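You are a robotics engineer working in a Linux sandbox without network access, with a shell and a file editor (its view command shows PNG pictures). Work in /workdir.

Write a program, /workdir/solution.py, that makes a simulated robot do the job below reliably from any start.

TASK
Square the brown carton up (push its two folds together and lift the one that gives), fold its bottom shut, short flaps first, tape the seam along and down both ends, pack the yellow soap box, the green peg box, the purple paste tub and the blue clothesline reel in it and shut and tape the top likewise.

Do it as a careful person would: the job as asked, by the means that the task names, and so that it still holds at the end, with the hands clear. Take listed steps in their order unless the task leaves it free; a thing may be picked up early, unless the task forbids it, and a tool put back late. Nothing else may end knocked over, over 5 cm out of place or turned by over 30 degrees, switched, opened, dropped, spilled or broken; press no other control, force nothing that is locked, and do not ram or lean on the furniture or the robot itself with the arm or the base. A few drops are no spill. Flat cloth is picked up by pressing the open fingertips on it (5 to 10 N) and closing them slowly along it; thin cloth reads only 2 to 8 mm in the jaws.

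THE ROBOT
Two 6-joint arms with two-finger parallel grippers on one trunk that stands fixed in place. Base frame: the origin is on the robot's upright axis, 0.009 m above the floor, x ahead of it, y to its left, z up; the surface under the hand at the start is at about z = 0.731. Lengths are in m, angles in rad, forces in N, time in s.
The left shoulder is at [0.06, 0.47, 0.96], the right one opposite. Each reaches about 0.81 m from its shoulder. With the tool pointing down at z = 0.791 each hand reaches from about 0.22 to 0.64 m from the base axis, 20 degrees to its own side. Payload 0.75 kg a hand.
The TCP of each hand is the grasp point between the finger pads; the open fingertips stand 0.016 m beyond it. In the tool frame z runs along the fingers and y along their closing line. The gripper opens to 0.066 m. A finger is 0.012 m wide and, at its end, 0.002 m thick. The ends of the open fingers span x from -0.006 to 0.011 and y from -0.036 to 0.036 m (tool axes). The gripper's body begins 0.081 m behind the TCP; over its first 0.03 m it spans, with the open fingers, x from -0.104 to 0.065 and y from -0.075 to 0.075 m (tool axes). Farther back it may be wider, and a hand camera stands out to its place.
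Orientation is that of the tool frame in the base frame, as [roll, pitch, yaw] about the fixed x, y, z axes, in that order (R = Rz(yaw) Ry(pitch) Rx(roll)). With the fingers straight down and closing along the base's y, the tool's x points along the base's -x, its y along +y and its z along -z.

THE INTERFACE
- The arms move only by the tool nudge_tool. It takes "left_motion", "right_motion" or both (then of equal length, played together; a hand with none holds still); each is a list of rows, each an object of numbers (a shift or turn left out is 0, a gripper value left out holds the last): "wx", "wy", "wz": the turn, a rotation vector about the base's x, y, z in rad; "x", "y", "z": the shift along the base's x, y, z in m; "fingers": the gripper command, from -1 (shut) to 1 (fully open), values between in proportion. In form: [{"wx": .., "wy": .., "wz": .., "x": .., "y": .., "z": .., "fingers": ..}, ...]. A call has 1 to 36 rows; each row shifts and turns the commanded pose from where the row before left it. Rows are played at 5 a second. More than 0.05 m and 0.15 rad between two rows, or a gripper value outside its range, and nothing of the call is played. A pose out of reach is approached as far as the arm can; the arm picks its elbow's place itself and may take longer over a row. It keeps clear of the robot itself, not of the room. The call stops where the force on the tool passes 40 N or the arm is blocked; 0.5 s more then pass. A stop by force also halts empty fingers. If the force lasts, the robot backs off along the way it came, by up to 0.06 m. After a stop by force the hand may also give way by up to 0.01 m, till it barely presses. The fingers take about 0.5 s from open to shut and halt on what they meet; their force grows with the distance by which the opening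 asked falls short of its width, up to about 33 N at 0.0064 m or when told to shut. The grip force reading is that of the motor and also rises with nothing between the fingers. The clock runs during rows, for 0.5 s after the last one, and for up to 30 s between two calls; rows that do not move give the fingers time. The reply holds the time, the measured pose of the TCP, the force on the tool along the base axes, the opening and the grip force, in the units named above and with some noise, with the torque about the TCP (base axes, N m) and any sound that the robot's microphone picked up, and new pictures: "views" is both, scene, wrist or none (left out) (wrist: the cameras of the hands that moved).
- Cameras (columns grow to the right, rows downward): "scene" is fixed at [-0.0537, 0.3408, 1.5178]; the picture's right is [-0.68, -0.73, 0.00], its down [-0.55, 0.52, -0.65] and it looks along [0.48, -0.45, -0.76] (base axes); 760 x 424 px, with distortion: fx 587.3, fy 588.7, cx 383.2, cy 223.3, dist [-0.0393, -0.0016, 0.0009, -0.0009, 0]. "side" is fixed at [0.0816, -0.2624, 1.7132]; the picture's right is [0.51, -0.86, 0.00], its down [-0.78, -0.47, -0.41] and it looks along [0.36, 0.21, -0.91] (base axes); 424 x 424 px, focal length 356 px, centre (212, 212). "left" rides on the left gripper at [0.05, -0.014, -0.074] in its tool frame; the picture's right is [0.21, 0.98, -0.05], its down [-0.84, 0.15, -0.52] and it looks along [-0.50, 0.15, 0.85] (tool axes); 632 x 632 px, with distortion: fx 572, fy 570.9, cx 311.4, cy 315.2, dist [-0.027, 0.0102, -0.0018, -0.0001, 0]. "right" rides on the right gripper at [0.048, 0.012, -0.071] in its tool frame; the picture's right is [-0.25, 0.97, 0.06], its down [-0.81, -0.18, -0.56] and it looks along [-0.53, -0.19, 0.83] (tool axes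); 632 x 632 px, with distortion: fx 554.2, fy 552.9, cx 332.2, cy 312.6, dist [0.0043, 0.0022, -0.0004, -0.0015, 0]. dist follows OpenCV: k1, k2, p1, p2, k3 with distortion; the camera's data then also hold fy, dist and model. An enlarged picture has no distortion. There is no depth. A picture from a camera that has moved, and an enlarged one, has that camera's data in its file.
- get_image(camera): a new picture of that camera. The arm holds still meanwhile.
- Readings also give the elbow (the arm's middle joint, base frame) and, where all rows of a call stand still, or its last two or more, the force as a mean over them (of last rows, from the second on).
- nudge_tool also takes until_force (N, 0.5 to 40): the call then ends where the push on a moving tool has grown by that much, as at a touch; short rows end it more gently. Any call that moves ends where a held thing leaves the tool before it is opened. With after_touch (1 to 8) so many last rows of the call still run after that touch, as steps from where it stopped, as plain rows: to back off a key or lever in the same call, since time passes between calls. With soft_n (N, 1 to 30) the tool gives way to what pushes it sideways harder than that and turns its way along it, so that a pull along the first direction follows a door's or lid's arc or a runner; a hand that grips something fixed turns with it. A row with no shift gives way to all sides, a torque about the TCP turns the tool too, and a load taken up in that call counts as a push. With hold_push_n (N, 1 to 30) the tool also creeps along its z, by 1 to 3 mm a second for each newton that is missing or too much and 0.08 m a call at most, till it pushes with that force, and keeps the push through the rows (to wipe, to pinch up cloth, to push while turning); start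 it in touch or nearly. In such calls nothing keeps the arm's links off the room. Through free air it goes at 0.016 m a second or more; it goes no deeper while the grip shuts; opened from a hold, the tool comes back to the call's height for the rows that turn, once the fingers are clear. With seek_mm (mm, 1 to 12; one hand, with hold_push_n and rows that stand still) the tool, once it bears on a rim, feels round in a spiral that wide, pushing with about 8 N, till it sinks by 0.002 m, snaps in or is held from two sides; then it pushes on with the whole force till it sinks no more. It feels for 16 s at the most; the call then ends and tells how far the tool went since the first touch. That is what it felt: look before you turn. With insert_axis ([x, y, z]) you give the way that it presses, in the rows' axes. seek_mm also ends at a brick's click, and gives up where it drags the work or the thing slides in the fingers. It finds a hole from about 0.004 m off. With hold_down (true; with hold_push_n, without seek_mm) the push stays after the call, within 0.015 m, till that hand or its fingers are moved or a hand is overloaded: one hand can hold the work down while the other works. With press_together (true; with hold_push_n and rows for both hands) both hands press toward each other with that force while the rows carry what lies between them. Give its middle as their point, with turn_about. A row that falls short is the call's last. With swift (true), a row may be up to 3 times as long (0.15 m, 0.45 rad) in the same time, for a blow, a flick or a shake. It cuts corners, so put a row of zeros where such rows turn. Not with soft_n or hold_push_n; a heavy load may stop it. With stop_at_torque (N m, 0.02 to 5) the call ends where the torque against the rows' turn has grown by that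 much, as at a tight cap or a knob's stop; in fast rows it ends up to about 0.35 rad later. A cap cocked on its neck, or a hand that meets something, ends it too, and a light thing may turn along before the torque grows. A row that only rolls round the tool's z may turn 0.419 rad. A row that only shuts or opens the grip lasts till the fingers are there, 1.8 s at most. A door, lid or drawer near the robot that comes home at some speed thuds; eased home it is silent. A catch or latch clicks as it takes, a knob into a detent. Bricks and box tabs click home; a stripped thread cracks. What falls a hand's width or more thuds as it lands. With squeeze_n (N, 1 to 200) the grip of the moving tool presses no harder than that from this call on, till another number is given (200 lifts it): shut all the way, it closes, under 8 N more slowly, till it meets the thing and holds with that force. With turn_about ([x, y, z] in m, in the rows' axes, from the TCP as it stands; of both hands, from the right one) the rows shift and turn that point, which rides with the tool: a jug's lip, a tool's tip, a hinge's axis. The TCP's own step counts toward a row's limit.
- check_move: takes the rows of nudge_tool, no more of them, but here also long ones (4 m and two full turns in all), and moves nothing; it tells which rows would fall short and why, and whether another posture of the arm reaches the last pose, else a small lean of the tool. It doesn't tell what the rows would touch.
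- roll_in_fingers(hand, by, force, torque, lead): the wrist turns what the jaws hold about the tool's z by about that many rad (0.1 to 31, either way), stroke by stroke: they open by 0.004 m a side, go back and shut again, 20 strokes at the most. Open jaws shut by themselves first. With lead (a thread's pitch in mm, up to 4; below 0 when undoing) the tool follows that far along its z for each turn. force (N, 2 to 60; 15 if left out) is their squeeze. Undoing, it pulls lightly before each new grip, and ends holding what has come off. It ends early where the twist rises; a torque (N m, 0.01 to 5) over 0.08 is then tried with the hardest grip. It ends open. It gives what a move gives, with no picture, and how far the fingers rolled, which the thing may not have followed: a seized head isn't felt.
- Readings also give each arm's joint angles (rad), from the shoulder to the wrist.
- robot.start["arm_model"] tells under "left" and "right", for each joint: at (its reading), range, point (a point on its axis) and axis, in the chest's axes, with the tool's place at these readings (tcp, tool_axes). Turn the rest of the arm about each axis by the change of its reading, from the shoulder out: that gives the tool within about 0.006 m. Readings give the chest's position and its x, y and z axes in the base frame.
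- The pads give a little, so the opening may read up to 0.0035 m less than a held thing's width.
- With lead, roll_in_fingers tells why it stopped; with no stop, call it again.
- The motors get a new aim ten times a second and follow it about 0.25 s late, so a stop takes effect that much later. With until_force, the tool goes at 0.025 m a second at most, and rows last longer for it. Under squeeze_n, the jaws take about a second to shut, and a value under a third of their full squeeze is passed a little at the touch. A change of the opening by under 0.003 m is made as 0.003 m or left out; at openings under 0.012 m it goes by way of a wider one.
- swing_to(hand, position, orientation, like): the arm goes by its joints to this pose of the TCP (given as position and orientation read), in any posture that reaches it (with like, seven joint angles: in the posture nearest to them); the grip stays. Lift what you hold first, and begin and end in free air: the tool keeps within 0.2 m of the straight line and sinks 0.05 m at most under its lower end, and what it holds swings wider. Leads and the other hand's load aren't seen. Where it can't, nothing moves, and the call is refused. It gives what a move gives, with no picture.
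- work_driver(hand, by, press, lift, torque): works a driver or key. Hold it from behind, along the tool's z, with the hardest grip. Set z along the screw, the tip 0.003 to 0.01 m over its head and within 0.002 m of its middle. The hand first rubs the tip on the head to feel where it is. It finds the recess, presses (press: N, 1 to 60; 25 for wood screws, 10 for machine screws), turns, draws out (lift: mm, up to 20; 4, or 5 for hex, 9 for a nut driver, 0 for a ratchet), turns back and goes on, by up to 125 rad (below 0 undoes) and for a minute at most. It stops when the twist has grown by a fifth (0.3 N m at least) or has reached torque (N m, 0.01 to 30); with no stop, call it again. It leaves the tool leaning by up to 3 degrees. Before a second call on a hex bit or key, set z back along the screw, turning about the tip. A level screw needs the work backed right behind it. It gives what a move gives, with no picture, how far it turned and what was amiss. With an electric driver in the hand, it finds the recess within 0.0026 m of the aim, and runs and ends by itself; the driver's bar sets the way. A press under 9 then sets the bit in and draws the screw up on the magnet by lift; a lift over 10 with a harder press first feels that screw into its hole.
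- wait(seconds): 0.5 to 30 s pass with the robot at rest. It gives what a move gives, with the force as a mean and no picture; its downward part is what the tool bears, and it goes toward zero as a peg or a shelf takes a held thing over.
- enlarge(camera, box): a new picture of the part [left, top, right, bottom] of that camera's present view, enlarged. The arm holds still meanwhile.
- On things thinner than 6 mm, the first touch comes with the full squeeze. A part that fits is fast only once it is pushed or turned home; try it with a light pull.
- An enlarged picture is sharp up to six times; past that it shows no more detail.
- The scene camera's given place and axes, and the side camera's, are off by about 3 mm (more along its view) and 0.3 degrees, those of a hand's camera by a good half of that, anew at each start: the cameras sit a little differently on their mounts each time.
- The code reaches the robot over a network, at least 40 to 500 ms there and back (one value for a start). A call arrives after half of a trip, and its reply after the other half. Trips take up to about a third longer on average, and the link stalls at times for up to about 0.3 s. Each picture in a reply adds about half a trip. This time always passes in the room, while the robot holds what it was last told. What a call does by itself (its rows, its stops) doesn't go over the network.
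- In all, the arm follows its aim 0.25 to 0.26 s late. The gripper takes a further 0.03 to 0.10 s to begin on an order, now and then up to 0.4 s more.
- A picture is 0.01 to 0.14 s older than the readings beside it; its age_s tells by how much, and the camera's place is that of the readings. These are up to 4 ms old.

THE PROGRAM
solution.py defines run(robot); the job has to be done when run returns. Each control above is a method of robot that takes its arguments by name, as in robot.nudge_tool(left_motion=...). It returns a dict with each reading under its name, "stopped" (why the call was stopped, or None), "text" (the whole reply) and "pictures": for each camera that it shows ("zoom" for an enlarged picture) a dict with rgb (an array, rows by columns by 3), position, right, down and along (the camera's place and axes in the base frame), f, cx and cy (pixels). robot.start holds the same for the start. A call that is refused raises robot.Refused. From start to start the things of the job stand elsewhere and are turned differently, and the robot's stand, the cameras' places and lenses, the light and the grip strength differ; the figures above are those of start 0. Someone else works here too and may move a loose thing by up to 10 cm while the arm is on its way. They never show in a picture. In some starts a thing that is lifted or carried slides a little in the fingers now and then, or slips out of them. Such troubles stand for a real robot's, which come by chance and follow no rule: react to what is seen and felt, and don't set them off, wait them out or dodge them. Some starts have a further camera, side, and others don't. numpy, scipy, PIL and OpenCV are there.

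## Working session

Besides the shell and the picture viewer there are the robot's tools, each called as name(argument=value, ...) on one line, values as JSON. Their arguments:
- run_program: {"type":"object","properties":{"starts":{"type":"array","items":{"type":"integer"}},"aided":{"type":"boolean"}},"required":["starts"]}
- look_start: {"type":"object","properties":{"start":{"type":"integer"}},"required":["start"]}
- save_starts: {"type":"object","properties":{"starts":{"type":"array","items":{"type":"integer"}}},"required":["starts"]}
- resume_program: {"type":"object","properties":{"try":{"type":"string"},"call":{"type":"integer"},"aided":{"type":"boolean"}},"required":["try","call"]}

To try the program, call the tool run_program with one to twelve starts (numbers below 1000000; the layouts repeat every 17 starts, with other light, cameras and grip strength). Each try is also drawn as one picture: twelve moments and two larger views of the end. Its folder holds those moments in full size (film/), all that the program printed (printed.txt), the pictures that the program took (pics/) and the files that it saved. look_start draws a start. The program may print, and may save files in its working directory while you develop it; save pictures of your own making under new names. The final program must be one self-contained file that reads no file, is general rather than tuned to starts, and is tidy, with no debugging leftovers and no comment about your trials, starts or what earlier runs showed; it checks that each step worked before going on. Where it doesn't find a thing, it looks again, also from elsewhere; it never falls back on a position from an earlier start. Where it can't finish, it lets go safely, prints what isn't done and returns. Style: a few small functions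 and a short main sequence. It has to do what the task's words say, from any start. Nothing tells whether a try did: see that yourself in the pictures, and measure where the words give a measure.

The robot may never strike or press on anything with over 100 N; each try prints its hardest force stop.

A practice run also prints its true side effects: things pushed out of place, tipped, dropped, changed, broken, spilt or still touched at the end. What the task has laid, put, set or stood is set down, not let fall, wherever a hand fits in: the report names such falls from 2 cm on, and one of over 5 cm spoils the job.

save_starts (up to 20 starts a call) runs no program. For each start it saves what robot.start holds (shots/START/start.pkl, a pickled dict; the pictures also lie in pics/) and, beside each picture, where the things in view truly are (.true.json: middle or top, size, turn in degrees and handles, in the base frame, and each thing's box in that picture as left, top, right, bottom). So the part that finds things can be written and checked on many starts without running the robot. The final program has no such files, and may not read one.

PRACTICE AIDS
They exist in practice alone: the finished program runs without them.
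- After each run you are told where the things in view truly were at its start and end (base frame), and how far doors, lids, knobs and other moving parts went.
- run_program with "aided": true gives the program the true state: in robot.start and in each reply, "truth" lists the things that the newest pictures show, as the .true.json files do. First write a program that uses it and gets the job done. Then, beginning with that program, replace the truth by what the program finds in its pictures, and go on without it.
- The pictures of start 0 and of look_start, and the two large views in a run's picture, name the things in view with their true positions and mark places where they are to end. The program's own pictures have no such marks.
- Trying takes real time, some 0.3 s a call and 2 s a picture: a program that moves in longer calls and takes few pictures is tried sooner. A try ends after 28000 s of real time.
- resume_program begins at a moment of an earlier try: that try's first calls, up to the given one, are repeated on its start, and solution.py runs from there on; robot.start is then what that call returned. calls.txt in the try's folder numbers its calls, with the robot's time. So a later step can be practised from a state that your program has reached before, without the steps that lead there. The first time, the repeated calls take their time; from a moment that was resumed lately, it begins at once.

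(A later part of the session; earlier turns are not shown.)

```bash
cd /workdir && wc -l dev/core.py dev/vision.py dev/job1.py dev/job2.py dev/job3.py && cat dev/job2.py
```

```text
   471 dev/core.py
   559 dev/vision.py
   164 dev/job1.py
   590 dev/job2.py
   225 dev/job3.py
  2009 total
from job1 import *

# ---------------------------------------------------------------- folding the flaps

FAR, LEFT, NEAR, RIGHT = range(4)
ON_FLAPS, ON_BOTTOM = .187, .105


def flap(K, which, angle):
    """A flap's frame: x points outward, y along the hinge and z along the flap."""
    return K @ pose(R=rot(Z, 90 * which)) @ pose((.12, 0, -.004) if which % 2 else (.085, 0, 0), rot(Y, -angle))


def see_carton(bench, *flaps):
    """Looks at the standing carton, whose flaps should be at the given angles; gives its pose."""
    carton = bench.things['carton']
    carton.form[1:1 + len(flaps)] = flaps
    bench.look(carton, (3, 8, 8, 8, 8))
    return carton.T


def push_strokes(K, side):
    """The edge of the lower pad pushes a short flap down."""
    def stroke(turn, roll, lever):
        poses = []
        for angle, off in [(0, .035)] + [(a, .003) for a in (0, 0, 8, 16, 24, 32, 40, 50, 60, 70, 80, 90, 96, 75, 50)] + [(40, .03)]:
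            R = K[:3, :3] @ aim(turn - 90 * side, min(35, 28 + .7 * angle), roll)
            poses.append(tip_at(place(flap(K, 2 - side, angle), (off, -.038 * side, lever)) + .02 * R[:, 1] * np.sign(R[2, 1]), R))
        return poses
    return [(abs(turn) / 20 + 200 * (.064 - lever), stroke(turn, roll, lever))
            for turn, roll, lever in product((0, -15, 15), (90, -90), (.064, .056))]


def crease_strokes(K):
    """The jaws straddle the right wall and squeeze its flap against it."""
    way = ((0, 100), (8, 50), (13, 30), (19, 12), (19, -2), (20, -14), (20, -23), (19, -30), (16, -33), (13, -36), (13, -38),
           (13, -38), (22, -25), (22, 100))
    return [(abs(tilt - 5) / 5, [K @ tip_at(vec(24, y - 122, z - 4) / 1000, rot(Y, -25) @ rot(X, -tilt) @ aim(90, 90, 90)) for y, z in way])
            for tilt in (5, 15, -5)]


def turn_strokes(K, side):
    """The fingers pinch the end of a long flap and turn it down."""
    def stroke(down, roll):
        T = tip_at((0, .097, .072 - down * 2e-4), aim(-90, down, roll))
        poses = [flap(K, 1 - side, angle) @ T for angle in (0, 10, 20, 30, 40, 50, 60, 70, 78, 80, 59 - 9 * side)]
        return [poses[0] @ pose(-.05 * Z)] + poses + [poses[-1] @ pose(-.05 * Z)]
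    return [(abs(down - 10) / 10, stroke(down, roll)) for down, roll in product((-10, 0, 10, 20), (0, 180))]


def seam_strokes(K):
    """The open left fingers come down astride the seam."""
    return [(abs(turn) / 10 + abs(down - 40) / 10,
             [K @ tip_at((0, .07, z), aim(turn - 90, down)) for z in (.1, .07, .06, .045, .03, .015, .006)])
            for turn, down in product((0, -15, 15, -30), (25, 33, 40, 50))]


def crease(bench, K):
    """Folds the right short flap over so far and so long that it stays down."""
    stroke = bench.go('right', crease_strokes(K), .066)
    bench.move(dict(right=stroke[1:2]))
    for part, opening in ((stroke[2:6], .044), (stroke[6:9], .026)):
        bench.follow(dict(right=part))
        bench.grip(dict(right=opening))
    bench.follow(dict(right=stroke[9:-2]))
    bench.note('deep')  # dev
    bench.rest(60)
    bench.grip(dict(right=.066))
    bench.move(dict(right=stroke[-2:-1]), push=dict(right=NONE))
    bench.move(dict(right=stroke[-1:]))


def turn_down(bench, K, hand):
    """Turns a long flap nearly shut and keeps hold of it; gives the rest of the stroke."""
    stroke = bench.go(hand, turn_strokes(K, bench.arms[hand].side), .04)
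    bench.follow({hand: stroke[1:2] * 2}, 3)
    bench.grip({hand: 0})
    bench.press({hand: bench.arms[hand].push - 2 * Z})
    bench.follow({hand: stroke[2:-2]}, 4)
    return stroke[-2:]


def hold_seam(bench, stroke):
    """The left hand presses the long flaps down and stays there."""
    bench.follow(dict(left=stroke), 10)
    bench.press(dict(left=-10 * Z))
    print('   seam lag', np.round(bench.lag('left') * 1e3))  # dev
    see_carton(bench, 90, 90, 90)
    bench.arms['left'].holds_seam = True


def fold_shut(bench):
    """Folds the upper flaps shut, the short ones first, and leaves the left hand holding the seam down."""
    K = see_carton(bench)
    strokes = {hand: bench.go(hand, push_strokes(K, arm.side), .04) for hand, arm in bench.arms.items()}
    bench.move({hand: strokes[hand][1:2] for hand in HANDS}, .05)
    bench.follow({hand: strokes[hand][2:-3] for hand in HANDS})
    bench.note('short')  # dev
    bench.rest(20)
    bench.move(dict(right=strokes['right'][-3:-1]), .05, push=dict(right=NONE))
    bench.move(dict(right=strokes['right'][-1:]), .05)
    bench.leave('right', K, (0, -.03, .04))
    crease(bench, see_carton(bench, 0, 95, 0, 55))
    near = turn_down(bench, see_carton(bench, 0, 95, 0, 95), 'right')
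    bench.leave('left', K, (0, 0, .02), (0, .13, .03))
    far = turn_down(bench, see_carton(bench, 0, 90, 80), 'left')
    bench.rest(60)
    bench.move(dict(left=far[:1], right=near[:1]), .06, push=dict(left=NONE))
    bench.grip(dict(left=.03))
    bench.move(dict(left=far[1:]))
    hold = bench.go('left', seam_strokes(see_carton(bench, 48, 90, 68)), .066)
    bench.follow(dict(left=hold[1:5]))
    bench.press(dict(right=NONE))
    bench.grip(dict(right=.016))
    bench.move(dict(right=near[1:]), .06)
    hold_seam(bench, hold[5:])


# ---------------------------------------------------------------- taping

def gun_grip(slant=30):
    """The tool's pose on the gun. The more the fingers slant along the handle, the firmer they hold it."""
    return pose(.048 * X, rot(Y, -slant) @ aim(0, 90, 180)) @ pose(.006 * Z)


def gun_strokes(G, held, spare=0):
    """The fingers come down on the handle and tip the gun up on its nose, first letting it swivel to the slant of `held`."""
    corners, pivot = np.vstack(gun_shape()['red orange yellow']) - .005 * Z, pose(.048 * X)
    inward = unit(vec(*Arm('right').shoulder[:2], G[2, 3]) - G[:3, 3])

    def stroke(slant, turn, shift, way, tip):
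        swivel = rot(Y, np.degrees(np.arcsin(held[0, 2])) - slant)
        tips = [*blend(pose(), pose(R=swivel), (0, .5)), *blend(pose(R=swivel), pose(R=rot(rot(Z, way) @ Y, tip)), (0, .3, .6, 1))]
        poses = [pose(shift * (1 - T[2, 2])) @ G @ pivot @ pose(R=rot(Z, turn)) @ T @ inv(pivot) for T in tips]
        poses = [pose((G[2, 3] - .029 + spare * (.3 - T[2, 0]) - place(T, corners)[:, 2].min()) * Z) @ T @ grip
                 for T, grip in zip(poses, blend(gun_grip(slant), held, (0, .5, 1, 1, 1, 1)))]
        return [pose(.08 * Z) @ poses[0]] + poses + [pose(.04 * Z) @ poses[-1]]
    return [(abs(slant - 20) / 40 + abs(turn) / 10 + 4 * norm(shift - .15 * G[:3, 0]) + abs(way) / 100 + (72 - tip) / 10,
             stroke(slant, turn, shift, way, tip))
            for slant, turn, shift, way, tip in product((0, 15, 28), (0, 8, -8, 16, -16), (.15 * G[:3, 0], NONE, .3 * inward, -.25 * inward),
                                                        (0, 40, -40), (72, 55))]


def gun_poses(K, held, places):
    """Tool poses from the roller's place on the carton and the gun's elevation and swing."""
    def tool(y, z, elevation, swing=0):
        R = rot(Z, swing) @ rot(X, elevation) @ np.transpose([-Y, Z, -X])
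        return K @ pose((0, y, z), R) @ pose(-ROLLER) @ held
    return [tool(*numbers) for numbers in places]


def right_end_strokes(K, held):
    def stroke(e):
        dabs = ((-.156, -.028, e), (-.13, -.04, e), (-.152, .002, e), (-.13, -.009, e), (-.152, 0, e))
        return gun_poses(K, held, [(-.17, .04, 105), *dabs, (-.145, .034, e), (-.11, .036, 100)])
    return [((130 - e) / 10, stroke(e)) for e in (130, 120, 108)]


def top_strokes(K, held, first=0):
    way = [(-.1, .034), (-.1, .018)] + [(y, .0145) for y in np.linspace(-.075, .106, 8)]
    return [(abs(e - 91) / 6, gun_poses(K, held, [(y, z, e) for y, z in way[first:]])) for e in (91, 84, 98, 76)]


def left_end_strokes(K, held):
    def stroke(e, swing):
        way = ((.125, .028, 68), (.146, .024, 48), (.147, -.006, e + 10), (.13, -.011, e), (.13, -.03, e), (.13, -.048, e + 4),
               (.146, -.046, e + 14), (.135, -.046, 58), (.16, -.045, 58), (.15, .06, 75))
        return gun_poses(K, held, [(*numbers, swing) for numbers in way])
    return [((e - 5) / 10 + swing / 1.5, stroke(e, swing)) for e, swing in product((5, 10, 15, 21, 28, 35), (0, 3, 6))]


def steady_strokes(K):
    """One left finger presses on the far flap, as near to the carton's middle as the gun's way allows."""
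    def stroke(spot, R):
        return [K @ tip_at((*spot, z) - .033 * R[:, 1], R) for z in (.03, .004)]
    return [(25 * spot[1] + abs(down - 25) / 20, stroke(spot, aim(turn - 90, down, roll))) for spot, turn, down, roll in product(
        ((.055, .02), (.065, .04), (.068, .065), (.068, .095)), (-8, -19, -30), (16, 25, 35), (-120, -105, -135))]


def hoist_strokes(G, sign):
    """The fingers raise the end of the handle till the gun hangs from them; `sign` is that of their y in the gun's axes."""
    def stroke(first, last, shift):
        turned = level(G @ pose(R=rot(Z, 90 - 90 * sign)), 0)[:3, :3] @ aim(0, 90)
        way = [(0, .08, first), (0, 0, first)] + [(a, 0, first + (last - first) * a / 78) for a in (15, 35, 55, 68, 78)]
        return [pose(place(G, -.025 * X) + shift * (1 - cos) + (.272 * sin + .029 * (cos - 1) + up) * Z, rot(across, pitch) @ turned)
                @ pose(-.007 * Z) for a, up, pitch in way + [(78, .03, last), (78, .03, last + 30)] for cos, _, sin in rot(Y, a)[:1]]

    across, inward = np.cross(Z, G[:3, 0]), unit(vec(*Arm('right').shoulder[:2], G[2, 3]) - G[:3, 3])
    return [(abs(first) / 40 + abs(last + 15) / 60 + 3 * norm(shift - .27 * G[:3, 0]), stroke(first, last, shift))
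            for first, last, shift in product((0, 25, -25), (-15, 15, -45, 40, -70), (.27 * G[:3, 0], .1 * G[:3, 0] + .1 * inward))]


def hold_gun(bench):
    """Sees how the gun lies in the fingers; it may have swivelled round their pads or slid along them."""
    guesses = [gun_grip() @ pose((.01 - slid) * Z, rot(Y, swivel)) @ pose(-.01 * Z) for swivel, slid in product((0, -15, 15, 32), (0, .015))]
    return bench.check_grip(bench.things['gun'], ROLLER, guesses)


def find_gun(bench):
    """Looks for the gun anywhere on the table, lying on either face or standing on either edge."""
    def fitted(R):
        gun.T = pose((*spot, bench.table + max(.029, -(corners @ R[2]).min())), R)
        return bench.discover(gun, views, radius, range(0, 360, 12)), gun.T

    gun, corners = bench.things['gun'], np.vstack(gun_shape()['red orange yellow'])
    spots = [(gun.T[:2, 3], .3), ((.42, -.75), .3), ((.38, -.5), .3), ((.35, -.1), .3)]
    while spots:
        spot, radius = spots.pop(0)
        gun.T = gun.T if radius < .3 else pose((spot[0] - .1, spot[1], bench.table))
        with suppress(Failed):
            bench.watch('right', gun, down=60, distance=.35 + radius / 2)
        views = bench.views(gun, False)
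        sure, gun.T = max(map(fitted, (np.eye(3), rot(X, 180), rot(Y, -21) @ rot(X, -90), rot(Y, -7) @ rot(X, 90))), key=lambda seen: seen[0])
        bench.show(gun, f'found {sure:.2f} up{gun.T[2, 1:3].round()}')  # dev
        if sure > .65 and radius < .3:
            return
        if sure > .4 and radius == .3:
            spots.insert(0, (gun.T[:2, 3], .15))
    raise Failed('the gun is not to be seen')


def hoist_gun(bench):
    """Lets the gun dangle from the end of its handle and lays it down right side up where it is easy to take."""
    def laying(G):
        return [(cost, poses[:0:-1]) for cost, poses in hoist_strokes(G, sign)[::2]]

    def costs(G):
        yield bench.crowding(gun, .03)
        yield bench.rate('right', laying(G), .05, ('gun',))
        yield bench.rate('right', gun_strokes(G, gun_grip()), .05, ('gun',), 0)

    gun = bench.things['gun']
    sign = min((1, -1), key=lambda s: bench.rate('right', hoist_strokes(gun.T, s), .05, ('gun',), .003))
    G = bench.best_place(gun, [(5 * np.hypot(x, y) + abs(turn) / 60, pose((x, y, 0)) @ gun.home @ pose(R=rot(Z, turn)))
                               for x, y, turn in product((0, -.06, .06), (0, -.06, .06), (0, -30, 30))], costs)
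    stroke = bench.approach('right', gun, lambda: hoist_strokes(gun.T, sign), .05)
    if not grip_handle(bench, stroke[1]):
        raise Failed('the gun cannot be gripped')
    bench.carry('right', gun, .3)
    bench.move(dict(right=stroke[2:]), .08, push=dict(right=NONE))
    across = sign * bench.tool('right')[:3, 1]
    gun.T = pose(place(bench.tool('right'), .007 * Z) - .025 * Z, np.transpose([-Z, across, np.cross(across, Z)]))
    bench.carry('right', gun, .4)
    bench.check_grip(gun)
    lay_gun(bench, bench.go('right', laying(G), but=('table',), enough=-1), G)


def topple_gun(bench):
    """Pushes over a gun that stands on edge, right side up if there is room for that."""
    gun = bench.things['gun']
    sides = [(1 + side, gun.T @ pose(.08 * side * Z)) for side in (-1, 1)]
    way = (bench.best_place(gun, sides, lambda _: iter([bench.crowding(gun, .01)])) - gun.T)[:3, 3]
    top = place(gun.T, ROLL) + .03 * Z
    with suppress(Failed):
        bench.drag('right', gun, place(inv(gun.T), top - .7 * way), top + .4 * way, 0)


def right_gun(bench):
    """Finds a gun that may have fallen, and tips, slides or turns it over till it can be taken."""
    gun = bench.things['gun']
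    for _ in range(5):
        find_gun(bench)
        print('   costs', bench.rate('right', gun_strokes(gun.T, gun_grip()), .05, ('gun',), 0), bench.rate('right', hoist_strokes(gun.T, 1) + hoist_strokes(gun.T, -1), .05, ('gun',), .003))  # dev
        if abs(gun.T[2, 2]) < .5:
            topple_gun(bench)
        elif gun.T[2, 2] > 0 and bench.rate('right', gun_strokes(gun.T, gun_grip()), .05, ('gun',), 0) < 5:
            return
        elif bench.rate('right', hoist_strokes(gun.T, 1) + hoist_strokes(gun.T, -1), .05, ('gun',), .003) < 5:
            hoist_gun(bench)
        else:
            top, way = place(gun.T, ROLL) + .027 * Z, shorten(place(gun.home - gun.T, ROLL), .1)
            bench.drag('right', gun, place(inv(gun.T), top), top + way, 9)
    raise Failed('the gun lies where it cannot be taken')


def grip_handle(bench, T):
    """Lowers the right hand to T and shuts it loosely; if the handle is not there, it draws back and gives False."""
    bench.follow(dict(right=[pose(.035 * Z) @ T]), 3)
    if bench.follow(dict(right=[pose(.005 * Z) @ T, T]), 3, .04) and norm(bench.lag('right')) < .01:
        bench.grip(dict(right=0), squeeze_n=12)
        if .018 < bench.width('right') < .034:
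            return True
    bench.grip(dict(right=.05), squeeze_n=200)
    bench.leave('right', pose(), .08 * Z)
    return False


def take_gun(bench):
    gun = bench.things['gun']
    if gun.astray:
        right_gun(bench)
    for _ in range(3):
        stroke = bench.approach('right', gun, lambda: gun_strokes(gun.T, gun_grip()), .05)
        if grip_handle(bench, stroke[1]):
            break
    else:
        raise Failed('the gun cannot be gripped')
    gun.home, gun.astray = gun.T if gun.home is None else gun.home, True
    bench.carry('right', gun, .25)
    bench.move(dict(right=stroke[2:4]), .06, push=dict(right=NONE))
    bench.grip(dict(right=0), squeeze_n=200)
    gun.T = bench.measured('right') @ inv(gun_grip())
    bench.carry('right', gun, .4, (.12, .015, 0))
    bench.move(dict(right=stroke[4:]), .08)
    hold_gun(bench)


def lay_gun(bench, stroke, G):
    """Lowers the gun along the stroke till it rests at G, and lets go."""
    gun = bench.things['gun']
    bench.move(dict(right=stroke[1:]), .05)
    bench.follow(dict(right=[pose(-.004 * Z) @ stroke[-1]]), 2, .03, -5 * Z)
    bench.release(gun, .05, G[2, 3])
    bench.leave('right', G, .09 * Z)
    gun.T = G
    if bench.look(gun) > .03:
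        raise Failed('the gun does not lie in its place')
    gun.astray = False


def put_gun(bench, G):
    for _ in range(2):
        stroke = bench.go('right', [(cost, poses[:0:-1]) for cost, poses in gun_strokes(G, hold_gun(bench), .014)], but=(), enough=-.003)
    lay_gun(bench, stroke, G)


def roll(bench, normal, force, poses):
    """Leads the roller through the poses on a face; gives at how many of them tape was heard to unroll.

    While none is heard, it presses harder. On a wall the gun may twist down in the jaws, which prises them open;
    the wrist makes up for that.
    """
    def twisted():
        return np.clip((bench.width('right') - .0218) / .00025, 0, 16) * norm(normal[:2])

    arm, sunk, laid = bench.arms['right'], 0, []
    for T in poses:
        bench.heard, spot, sway = '', place(T, arm.push_at), T[:3, :3] @ np.cross(Z, arm.push_at)
        due = not laid or norm(spot - laid[-1]) > .04
        for _ in range(8):
            turn = twisted()
            bench.follow(dict(right=[pose(sunk * normal) @ T @ pose(R=rot(Z, np.copysign(turn, sway[2])))]), 3, .04, force * normal)
            give, short = normal @ arm.give() @ normal, bench.lag('right') @ normal
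            slack, too_hard = np.radians(twisted() - turn) * abs(sway @ normal), short - .4 * force * give
            print(f'{force + short / give:.0f}N{(sunk - short - slack) * 1e3:.0f}t{twisted():.0f}', end=' ')  # dev
            if 'rip' in bench.heard or not due or too_hard > 0 or turn > 15 or sunk - short - slack > .014:
                sunk -= max(too_hard, 0)
                if twisted() < turn + 3:
                    break
            else:
                sunk += np.clip(give - short, .002, .011) - slack
        laid += [spot] * ('rip' in bench.heard)
        bench.rolled(T is poses[-1])  # dev
    return len(laid)


def trim_gun(bench):
    """Sees how the gun hangs in the fingers. If it has swivelled, a looser grip lets it swing back."""
    held, here = hold_gun(bench), bench.tool('right')
    if place(held, .01 * Z)[2] > -.003:
        raise Failed('the gun has slid in the fingers')
    if held[0, 2] > gun_grip(40)[0, 2]:
        G = pose(.01 * Z) @ here @ inv(held)
        stroke = bench.onward('right', [(abs(turn) / 10, [G @ pose(.045 * Z, rot(Z, turn)) @ gun_grip(6), G @ gun_grip()])
                                        for turn in (0, 12, -12)])
        bench.move(dict(right=stroke[:1]))
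        for squeeze in (12, 200):
            bench.grip(dict(right=0), squeeze_n=squeeze)
        bench.move(dict(right=stroke[1:]))
        held = hold_gun(bench)
    return held


def tape_right_end(bench):
    """Dabs the tape on the right end, low down and near the top."""
    held, K = trim_gun(bench), see_carton(bench)
    end = bench.onward('right', right_end_strokes(K, held))
    bench.move(dict(right=end[:2]))
    for on, off in (end[2:4], end[4:6]):
        roll(bench, K[:3, 1], 4.5, [on])
        bench.move(dict(right=[off]), .05, push=dict(right=NONE))
    bench.move(dict(right=end[6:]), .06)


def tape_seam(bench):
    """Runs the gun along the seam; the left hand leaves it once the tape holds the flaps."""
    K = see_carton(bench)
    top = bench.onward('right', top_strokes(K, hold_gun(bench)))
    bench.follow(dict(right=top[:1] * 2), 3)
    if roll(bench, -Z, 6.5, top[1:5]) < 2:
        raise Failed('the tape does not stick')
    bench.leave('left', K, (0, 0, .04), (.12, .15, .1))
    roll(bench, -Z, 6.5, bench.onward('right', top_strokes(see_carton(bench), hold_gun(bench), 5)))
    bench.leave('right', K, .015 * Z)


def tape_left_end(bench):
    """Runs the gun down the left end while the left hand steadies the carton, and cuts the tape."""
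    held, K = trim_gun(bench), see_carton(bench)
    end = bench.onward('right', left_end_strokes(K, held))
    bench.move(dict(right=end[:2]), .06)
    bench.follow(dict(right=end[2:3]), 2, .05)
    steady = bench.go('left', steady_strokes(K), .066, enough=.02, other=bench.swept('right', end[3:7]))
    bench.follow(dict(left=steady[1:]), 3)
    bench.press(dict(left=bench.arms['left'].push - 18 * Z))
    roll(bench, -K[:3, 1], 4.5, end[3:6])
    bench.move(dict(right=end[6:7]), .05, push=dict(right=NONE))
    bench.leave('left', K, (0, 0, .04), (.12, .15, .1))
    bench.move(dict(right=end[7:]), .06)


def tape_tints(K, view):
    """How much more orange than the card at either side each spot is, along the seam and down both ends."""
    spots = [(vec(0, y, .002), Z) for y in np.linspace(-.108, .108, 19)]
    spots += [(vec(0, .122 * side, z), side * Y) for side, z in product((-1, 1), (-.013, -.024, -.034))]
    uv = view.project(place(K, [[spot + x * X for x in (-.05, -.012, .012, .05)] for spot, _ in spots]))
    orange, eye = sample(ndimage.uniform_filter(view.chroma @ (.5, -.85), 5), uv), place(inv(K), view.T[:3, 3])
    seen = (orange > .2).all(1) & [unit(eye - spot) @ normal > .2 for spot, normal in spots]
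    return orange @ (-.5, .5, .5, -.5) * seen


def tape_gaps(bench):
    """Looks at both ends, from more places if need be; tells for each spot whether it lacks tape."""
    carton, tints = bench.things['carton'], 0
    for more, down in ((0, 40), (-30, 25), (30, 52)):
        for hand, turn in (('right', 40), ('left', 0)):
            end = Thing('end', partial(box_shape, 'orange'), carton.T @ pose((0, .13 * bench.arms[hand].side, -.05)), (.1, .002, .05))
            bench.watch(hand, end, turn + more, down=down, distance=.35)
        K = see_carton(bench, 90, 90, 90)
        tints = np.maximum(tints, np.max([tape_tints(K, view) for view in bench.views(carton)], 0))
        print('   tint', *np.int32(tints * 100))  # dev
        if tints.min() > .14:
            break
    return tints <= .14


def tape(bench, rest):
    """Tapes the upper seam unless an earlier attempt has done so, and lays the gun at `rest`."""
    gaps = [] if bench.arms['left'].holds_seam else tape_gaps(bench)
    if any(gaps[:-3]):
        hold_seam(bench, bench.go('left', seam_strokes(see_carton(bench)), .066)[1:])
    take_gun(bench)
    K, held = bench.things['carton'].T, gun_grip(34)
    if bench.arms['left'].holds_seam:
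        bench.go('right', [(a + b, end + top) for (a, end), (b, top) in product(right_end_strokes(K, held), top_strokes(K, held))])
        tape_right_end(bench)
        tape_seam(bench)
        tape_left_end(bench)
    elif any(gaps):
        bench.go('right', [(cost, gun_poses(K, held, [(.106, .03, 91)]) + end) for cost, end in left_end_strokes(K, held)])
        tape_left_end(bench)
    put_gun(bench, rest)
    if any(tape_gaps(bench)):
        raise Failed('the tape has a gap')


# ---------------------------------------------------------------- standing the carton up and turning it over

def raise_strokes(K, site):
    """The right hand pinches the upper bottom flap of the lying carton and carries the carton upright to the site."""
    middles = blend(K @ pose(-.0505 * Z, rot(Y, 90)), site @ pose(-.0505 * Z), (.1, .3, .6, .9, 1, 1))
    way = [pose((*M[:2, 3], site[2, 3] - ON_FLAPS + up + rot(Y, angle)[0] @ (.089, 0, .1365)), M[:3, :3] @ rot(Y, angle - 90 + sag))
           @ pose(.0505 * Z) for M, angle, up, sag in zip(middles, (20, 45, 70, 90, 90, 90), (.01, .02, .03, .03, .025, 0), (0, 2, 3, 0, 0, 0))]

    def stroke(y, slant, roll):
        T = tip_at((.002, y, .05 + slant * 2e-4), aim(-90, 90 + slant, roll))
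        poses = [pose(-.012 * Z) @ flap(K, FAR, -20) @ T] + [flap(W, FAR, 0) @ T for W in way]
        return [poses[0] @ pose(-.06 * Z)] + poses + [poses[-1] @ pose(-.05 * Z)]
    return [(abs(y) * 20, stroke(y, slant, roll))
            for (y, slant), roll in product(((.04, -25), (0, 0), (0, 25), (-.04, 45), (-.065, 60), (-.085, 80)), (0, 180))]


def flip_strokes(K, site, side):
    """The hands clamp the carton by its ends; the right one rolls it over, and the left one is its pivot."""
    start, end = K @ pose(-.064 * Z), site @ pose(-.039 * Z)
    way = blend(start, end, np.linspace(0, 1, 7))
    way[:, 2, 3] = K[2, 3]

    def grip(out, tilt, roll):
        return tip_at((0, side * (.122 + out), 0), aim(-90 * side, tilt, roll))

    def stroke(roll):
        return ([pose(.08 * Z) @ start @ grip(.03, 14, roll), start @ grip(.03, 14, roll), start @ grip(0, 14, roll)]
                + [T @ grip(0, 0 if roll else 7, roll * (1 - i / 6)) for i, T in enumerate(way)]
                + [pose(up * Z) @ end @ grip(out, 14, 0) for up, out in ((.02, 0), (0, 0), (0, .025), (.1, .03))])
    return [(0, stroke(roll)) for roll in ((0,) if side > 0 else (180, -180))]


def sites(bench, height):
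    """Poses for the carton, the cheaper the better both arms reach round it."""
    return [(10 * np.hypot(x - .39, y + .21) + abs(yaw - 60 - 180 * y) / 10, pose((x, y, bench.table + height), rot(Z, yaw)))
            for x, y, yaw in product(np.arange(.33, .48, .02), np.arange(-.29, -.08, .02), range(0, 40, 5))]


def working_costs(bench, K):
    """The costs of shutting and taping the carton where it stands at K."""
    for strokes in (left_end_strokes, right_end_strokes, top_strokes):
        yield bench.rate('right', strokes(K, gun_grip(33)), .026, ('carton', 'gun'))
    yield bench.rate('right', crease_strokes(K), .066)
    for hand, strokes in product(HANDS, (push_strokes, turn_strokes)):
        yield bench.rate(hand, strokes(K, bench.arms[hand].side), .04, ('carton', *GOODS))


def stand_up(bench):
    """Stands the carton bottom up and square where the arms can work on it."""
    def costs(K):
        yield bench.crowding(carton, .02, .03)
        yield from working_costs(bench, K)
        yield bench.rate('right', raise_strokes(start, K), .05)
        yield bench.rate('right', grasps, .05, ('gun',), 0)
        for hand, arm in bench.arms.items():
            yield bench.rate(hand, [(0, poses[:10]) for _, poses in flip_strokes(K, K, arm.side)], .025, ('carton', 'gun'))

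    carton = bench.things['carton']
    start, grasps = carton.T, gun_strokes(bench.things['gun'].T, gun_grip())
    site = bench.best_place(carton, sites(bench, ON_FLAPS), costs)
    stroke = bench.approach('right', carton, lambda: raise_strokes(carton.T, site), .05)
    bench.move(dict(right=stroke[1:2]), .06)
    bench.grip(dict(right=0))
    bench.move(dict(right=stroke[2:-2]), .07)
    carton.T = pose(.02 * Z) @ site
    bench.watch('left', carton, down=60)
    bench.look(carton, (3, 4), (.02, .02, .01, .05, .05, .1))
    grip = inv(level(carton.T, site[2, 3])) @ stroke[-2]
    tipped = site @ pose((-.087, 0, -ON_FLAPS - .002), rot(Y, -4)) @ pose((.087, 0, ON_FLAPS))
    bench.move(dict(right=[pose(.015 * Z) @ tipped @ grip, tipped @ grip]), .04)
    carton.T = tipped
    for _ in range(4):
        bench.look(carton, (3, 4), (.02, .02, .005, .02, .03, .1))
        if abs(carton.form[0]) < 1:
            break
        grip = pose(-np.clip(carton.form[0], -6, 6) * .003 * Y) @ grip
        bench.move(dict(right=[tipped @ grip]), .03)
    bench.move(dict(right=[site @ grip]), .03)
    bench.grip(dict(right=.05))
    bench.leave('right', bench.tool('right'), (0, 0, -.05))
    carton.T = site
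    see_carton(bench, 0)


def tape_bottom(bench):
    """Tapes the bottom and lays the gun where it is out of the way of the hand that turns the carton over."""
    def costs(G):
        yield bench.crowding(gun, .03)
        yield min(bench.rate('right', flip_strokes(K, pose((ON_BOTTOM - ON_FLAPS) * Z) @ K, -1), .05, enough=.025), 30)
        yield bench.rate('right', gun_strokes(G, gun_grip()), .05, ('gun',), 0)

    gun, K = bench.things['gun'], bench.things['carton'].T
    home = gun.T if gun.home is None else gun.home
    shifts = [vec(x, y, 0) for x, y in product(np.arange(-.15, .16, .05), np.arange(-.2, .01, .05))]
    tape(bench, bench.best_place(gun, [(5 * norm(shift), pose(shift) @ home) for shift in shifts], costs))


def tape_top(bench):
    tape(bench, bench.things['gun'].home)


def turn_over(bench):
    def costs(site):
        yield bench.crowding(carton, .015, .03)
        for hand, arm in bench.arms.items():
            yield bench.rate(hand, flip_strokes(K, site, arm.side), .025)
        yield from working_costs(bench, site)

    def both(first, last):
        return {hand: strokes[hand][first:last] for hand in HANDS}

    def clamp(T, down=0):
        return {hand: -10 * arm.side * T[:3, 1] - down * Z for hand, arm in bench.arms.items()}

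    carton, K = bench.things['carton'], see_carton(bench)
    shut, upright = carton.form, vec(-carton.form[0], 0, 0, 0, 0, 90)
    try:
        carton.form = upright
        site = bench.best_place(carton, sites(bench, ON_BOTTOM), costs)
    finally:
        carton.form = shut
    strokes = {hand: bench.go(hand, flip_strokes(K, site, arm.side), .05 * (hand == 'right')) for hand, arm in bench.arms.items()}
    bench.move(both(1, 2))
    bench.follow({hand: blend(*strokes[hand][1:3], (.8, 1)) for hand in HANDS}, 2)
    bench.press(clamp(K))
    bench.move(both(3, 4), .06)
    bench.move(both(4, 10), .08, push=clamp(site))
    bench.note('180')  # dev
    bench.move(both(10, 11), .08)
    bench.move(both(11, 12), .03, push=clamp(site, 2))
    bench.press(dict(left=NONE, right=NONE))
    bench.move(both(12, 14), .08)
    carton.T, carton.form = site, upright
    see_carton(bench)
```

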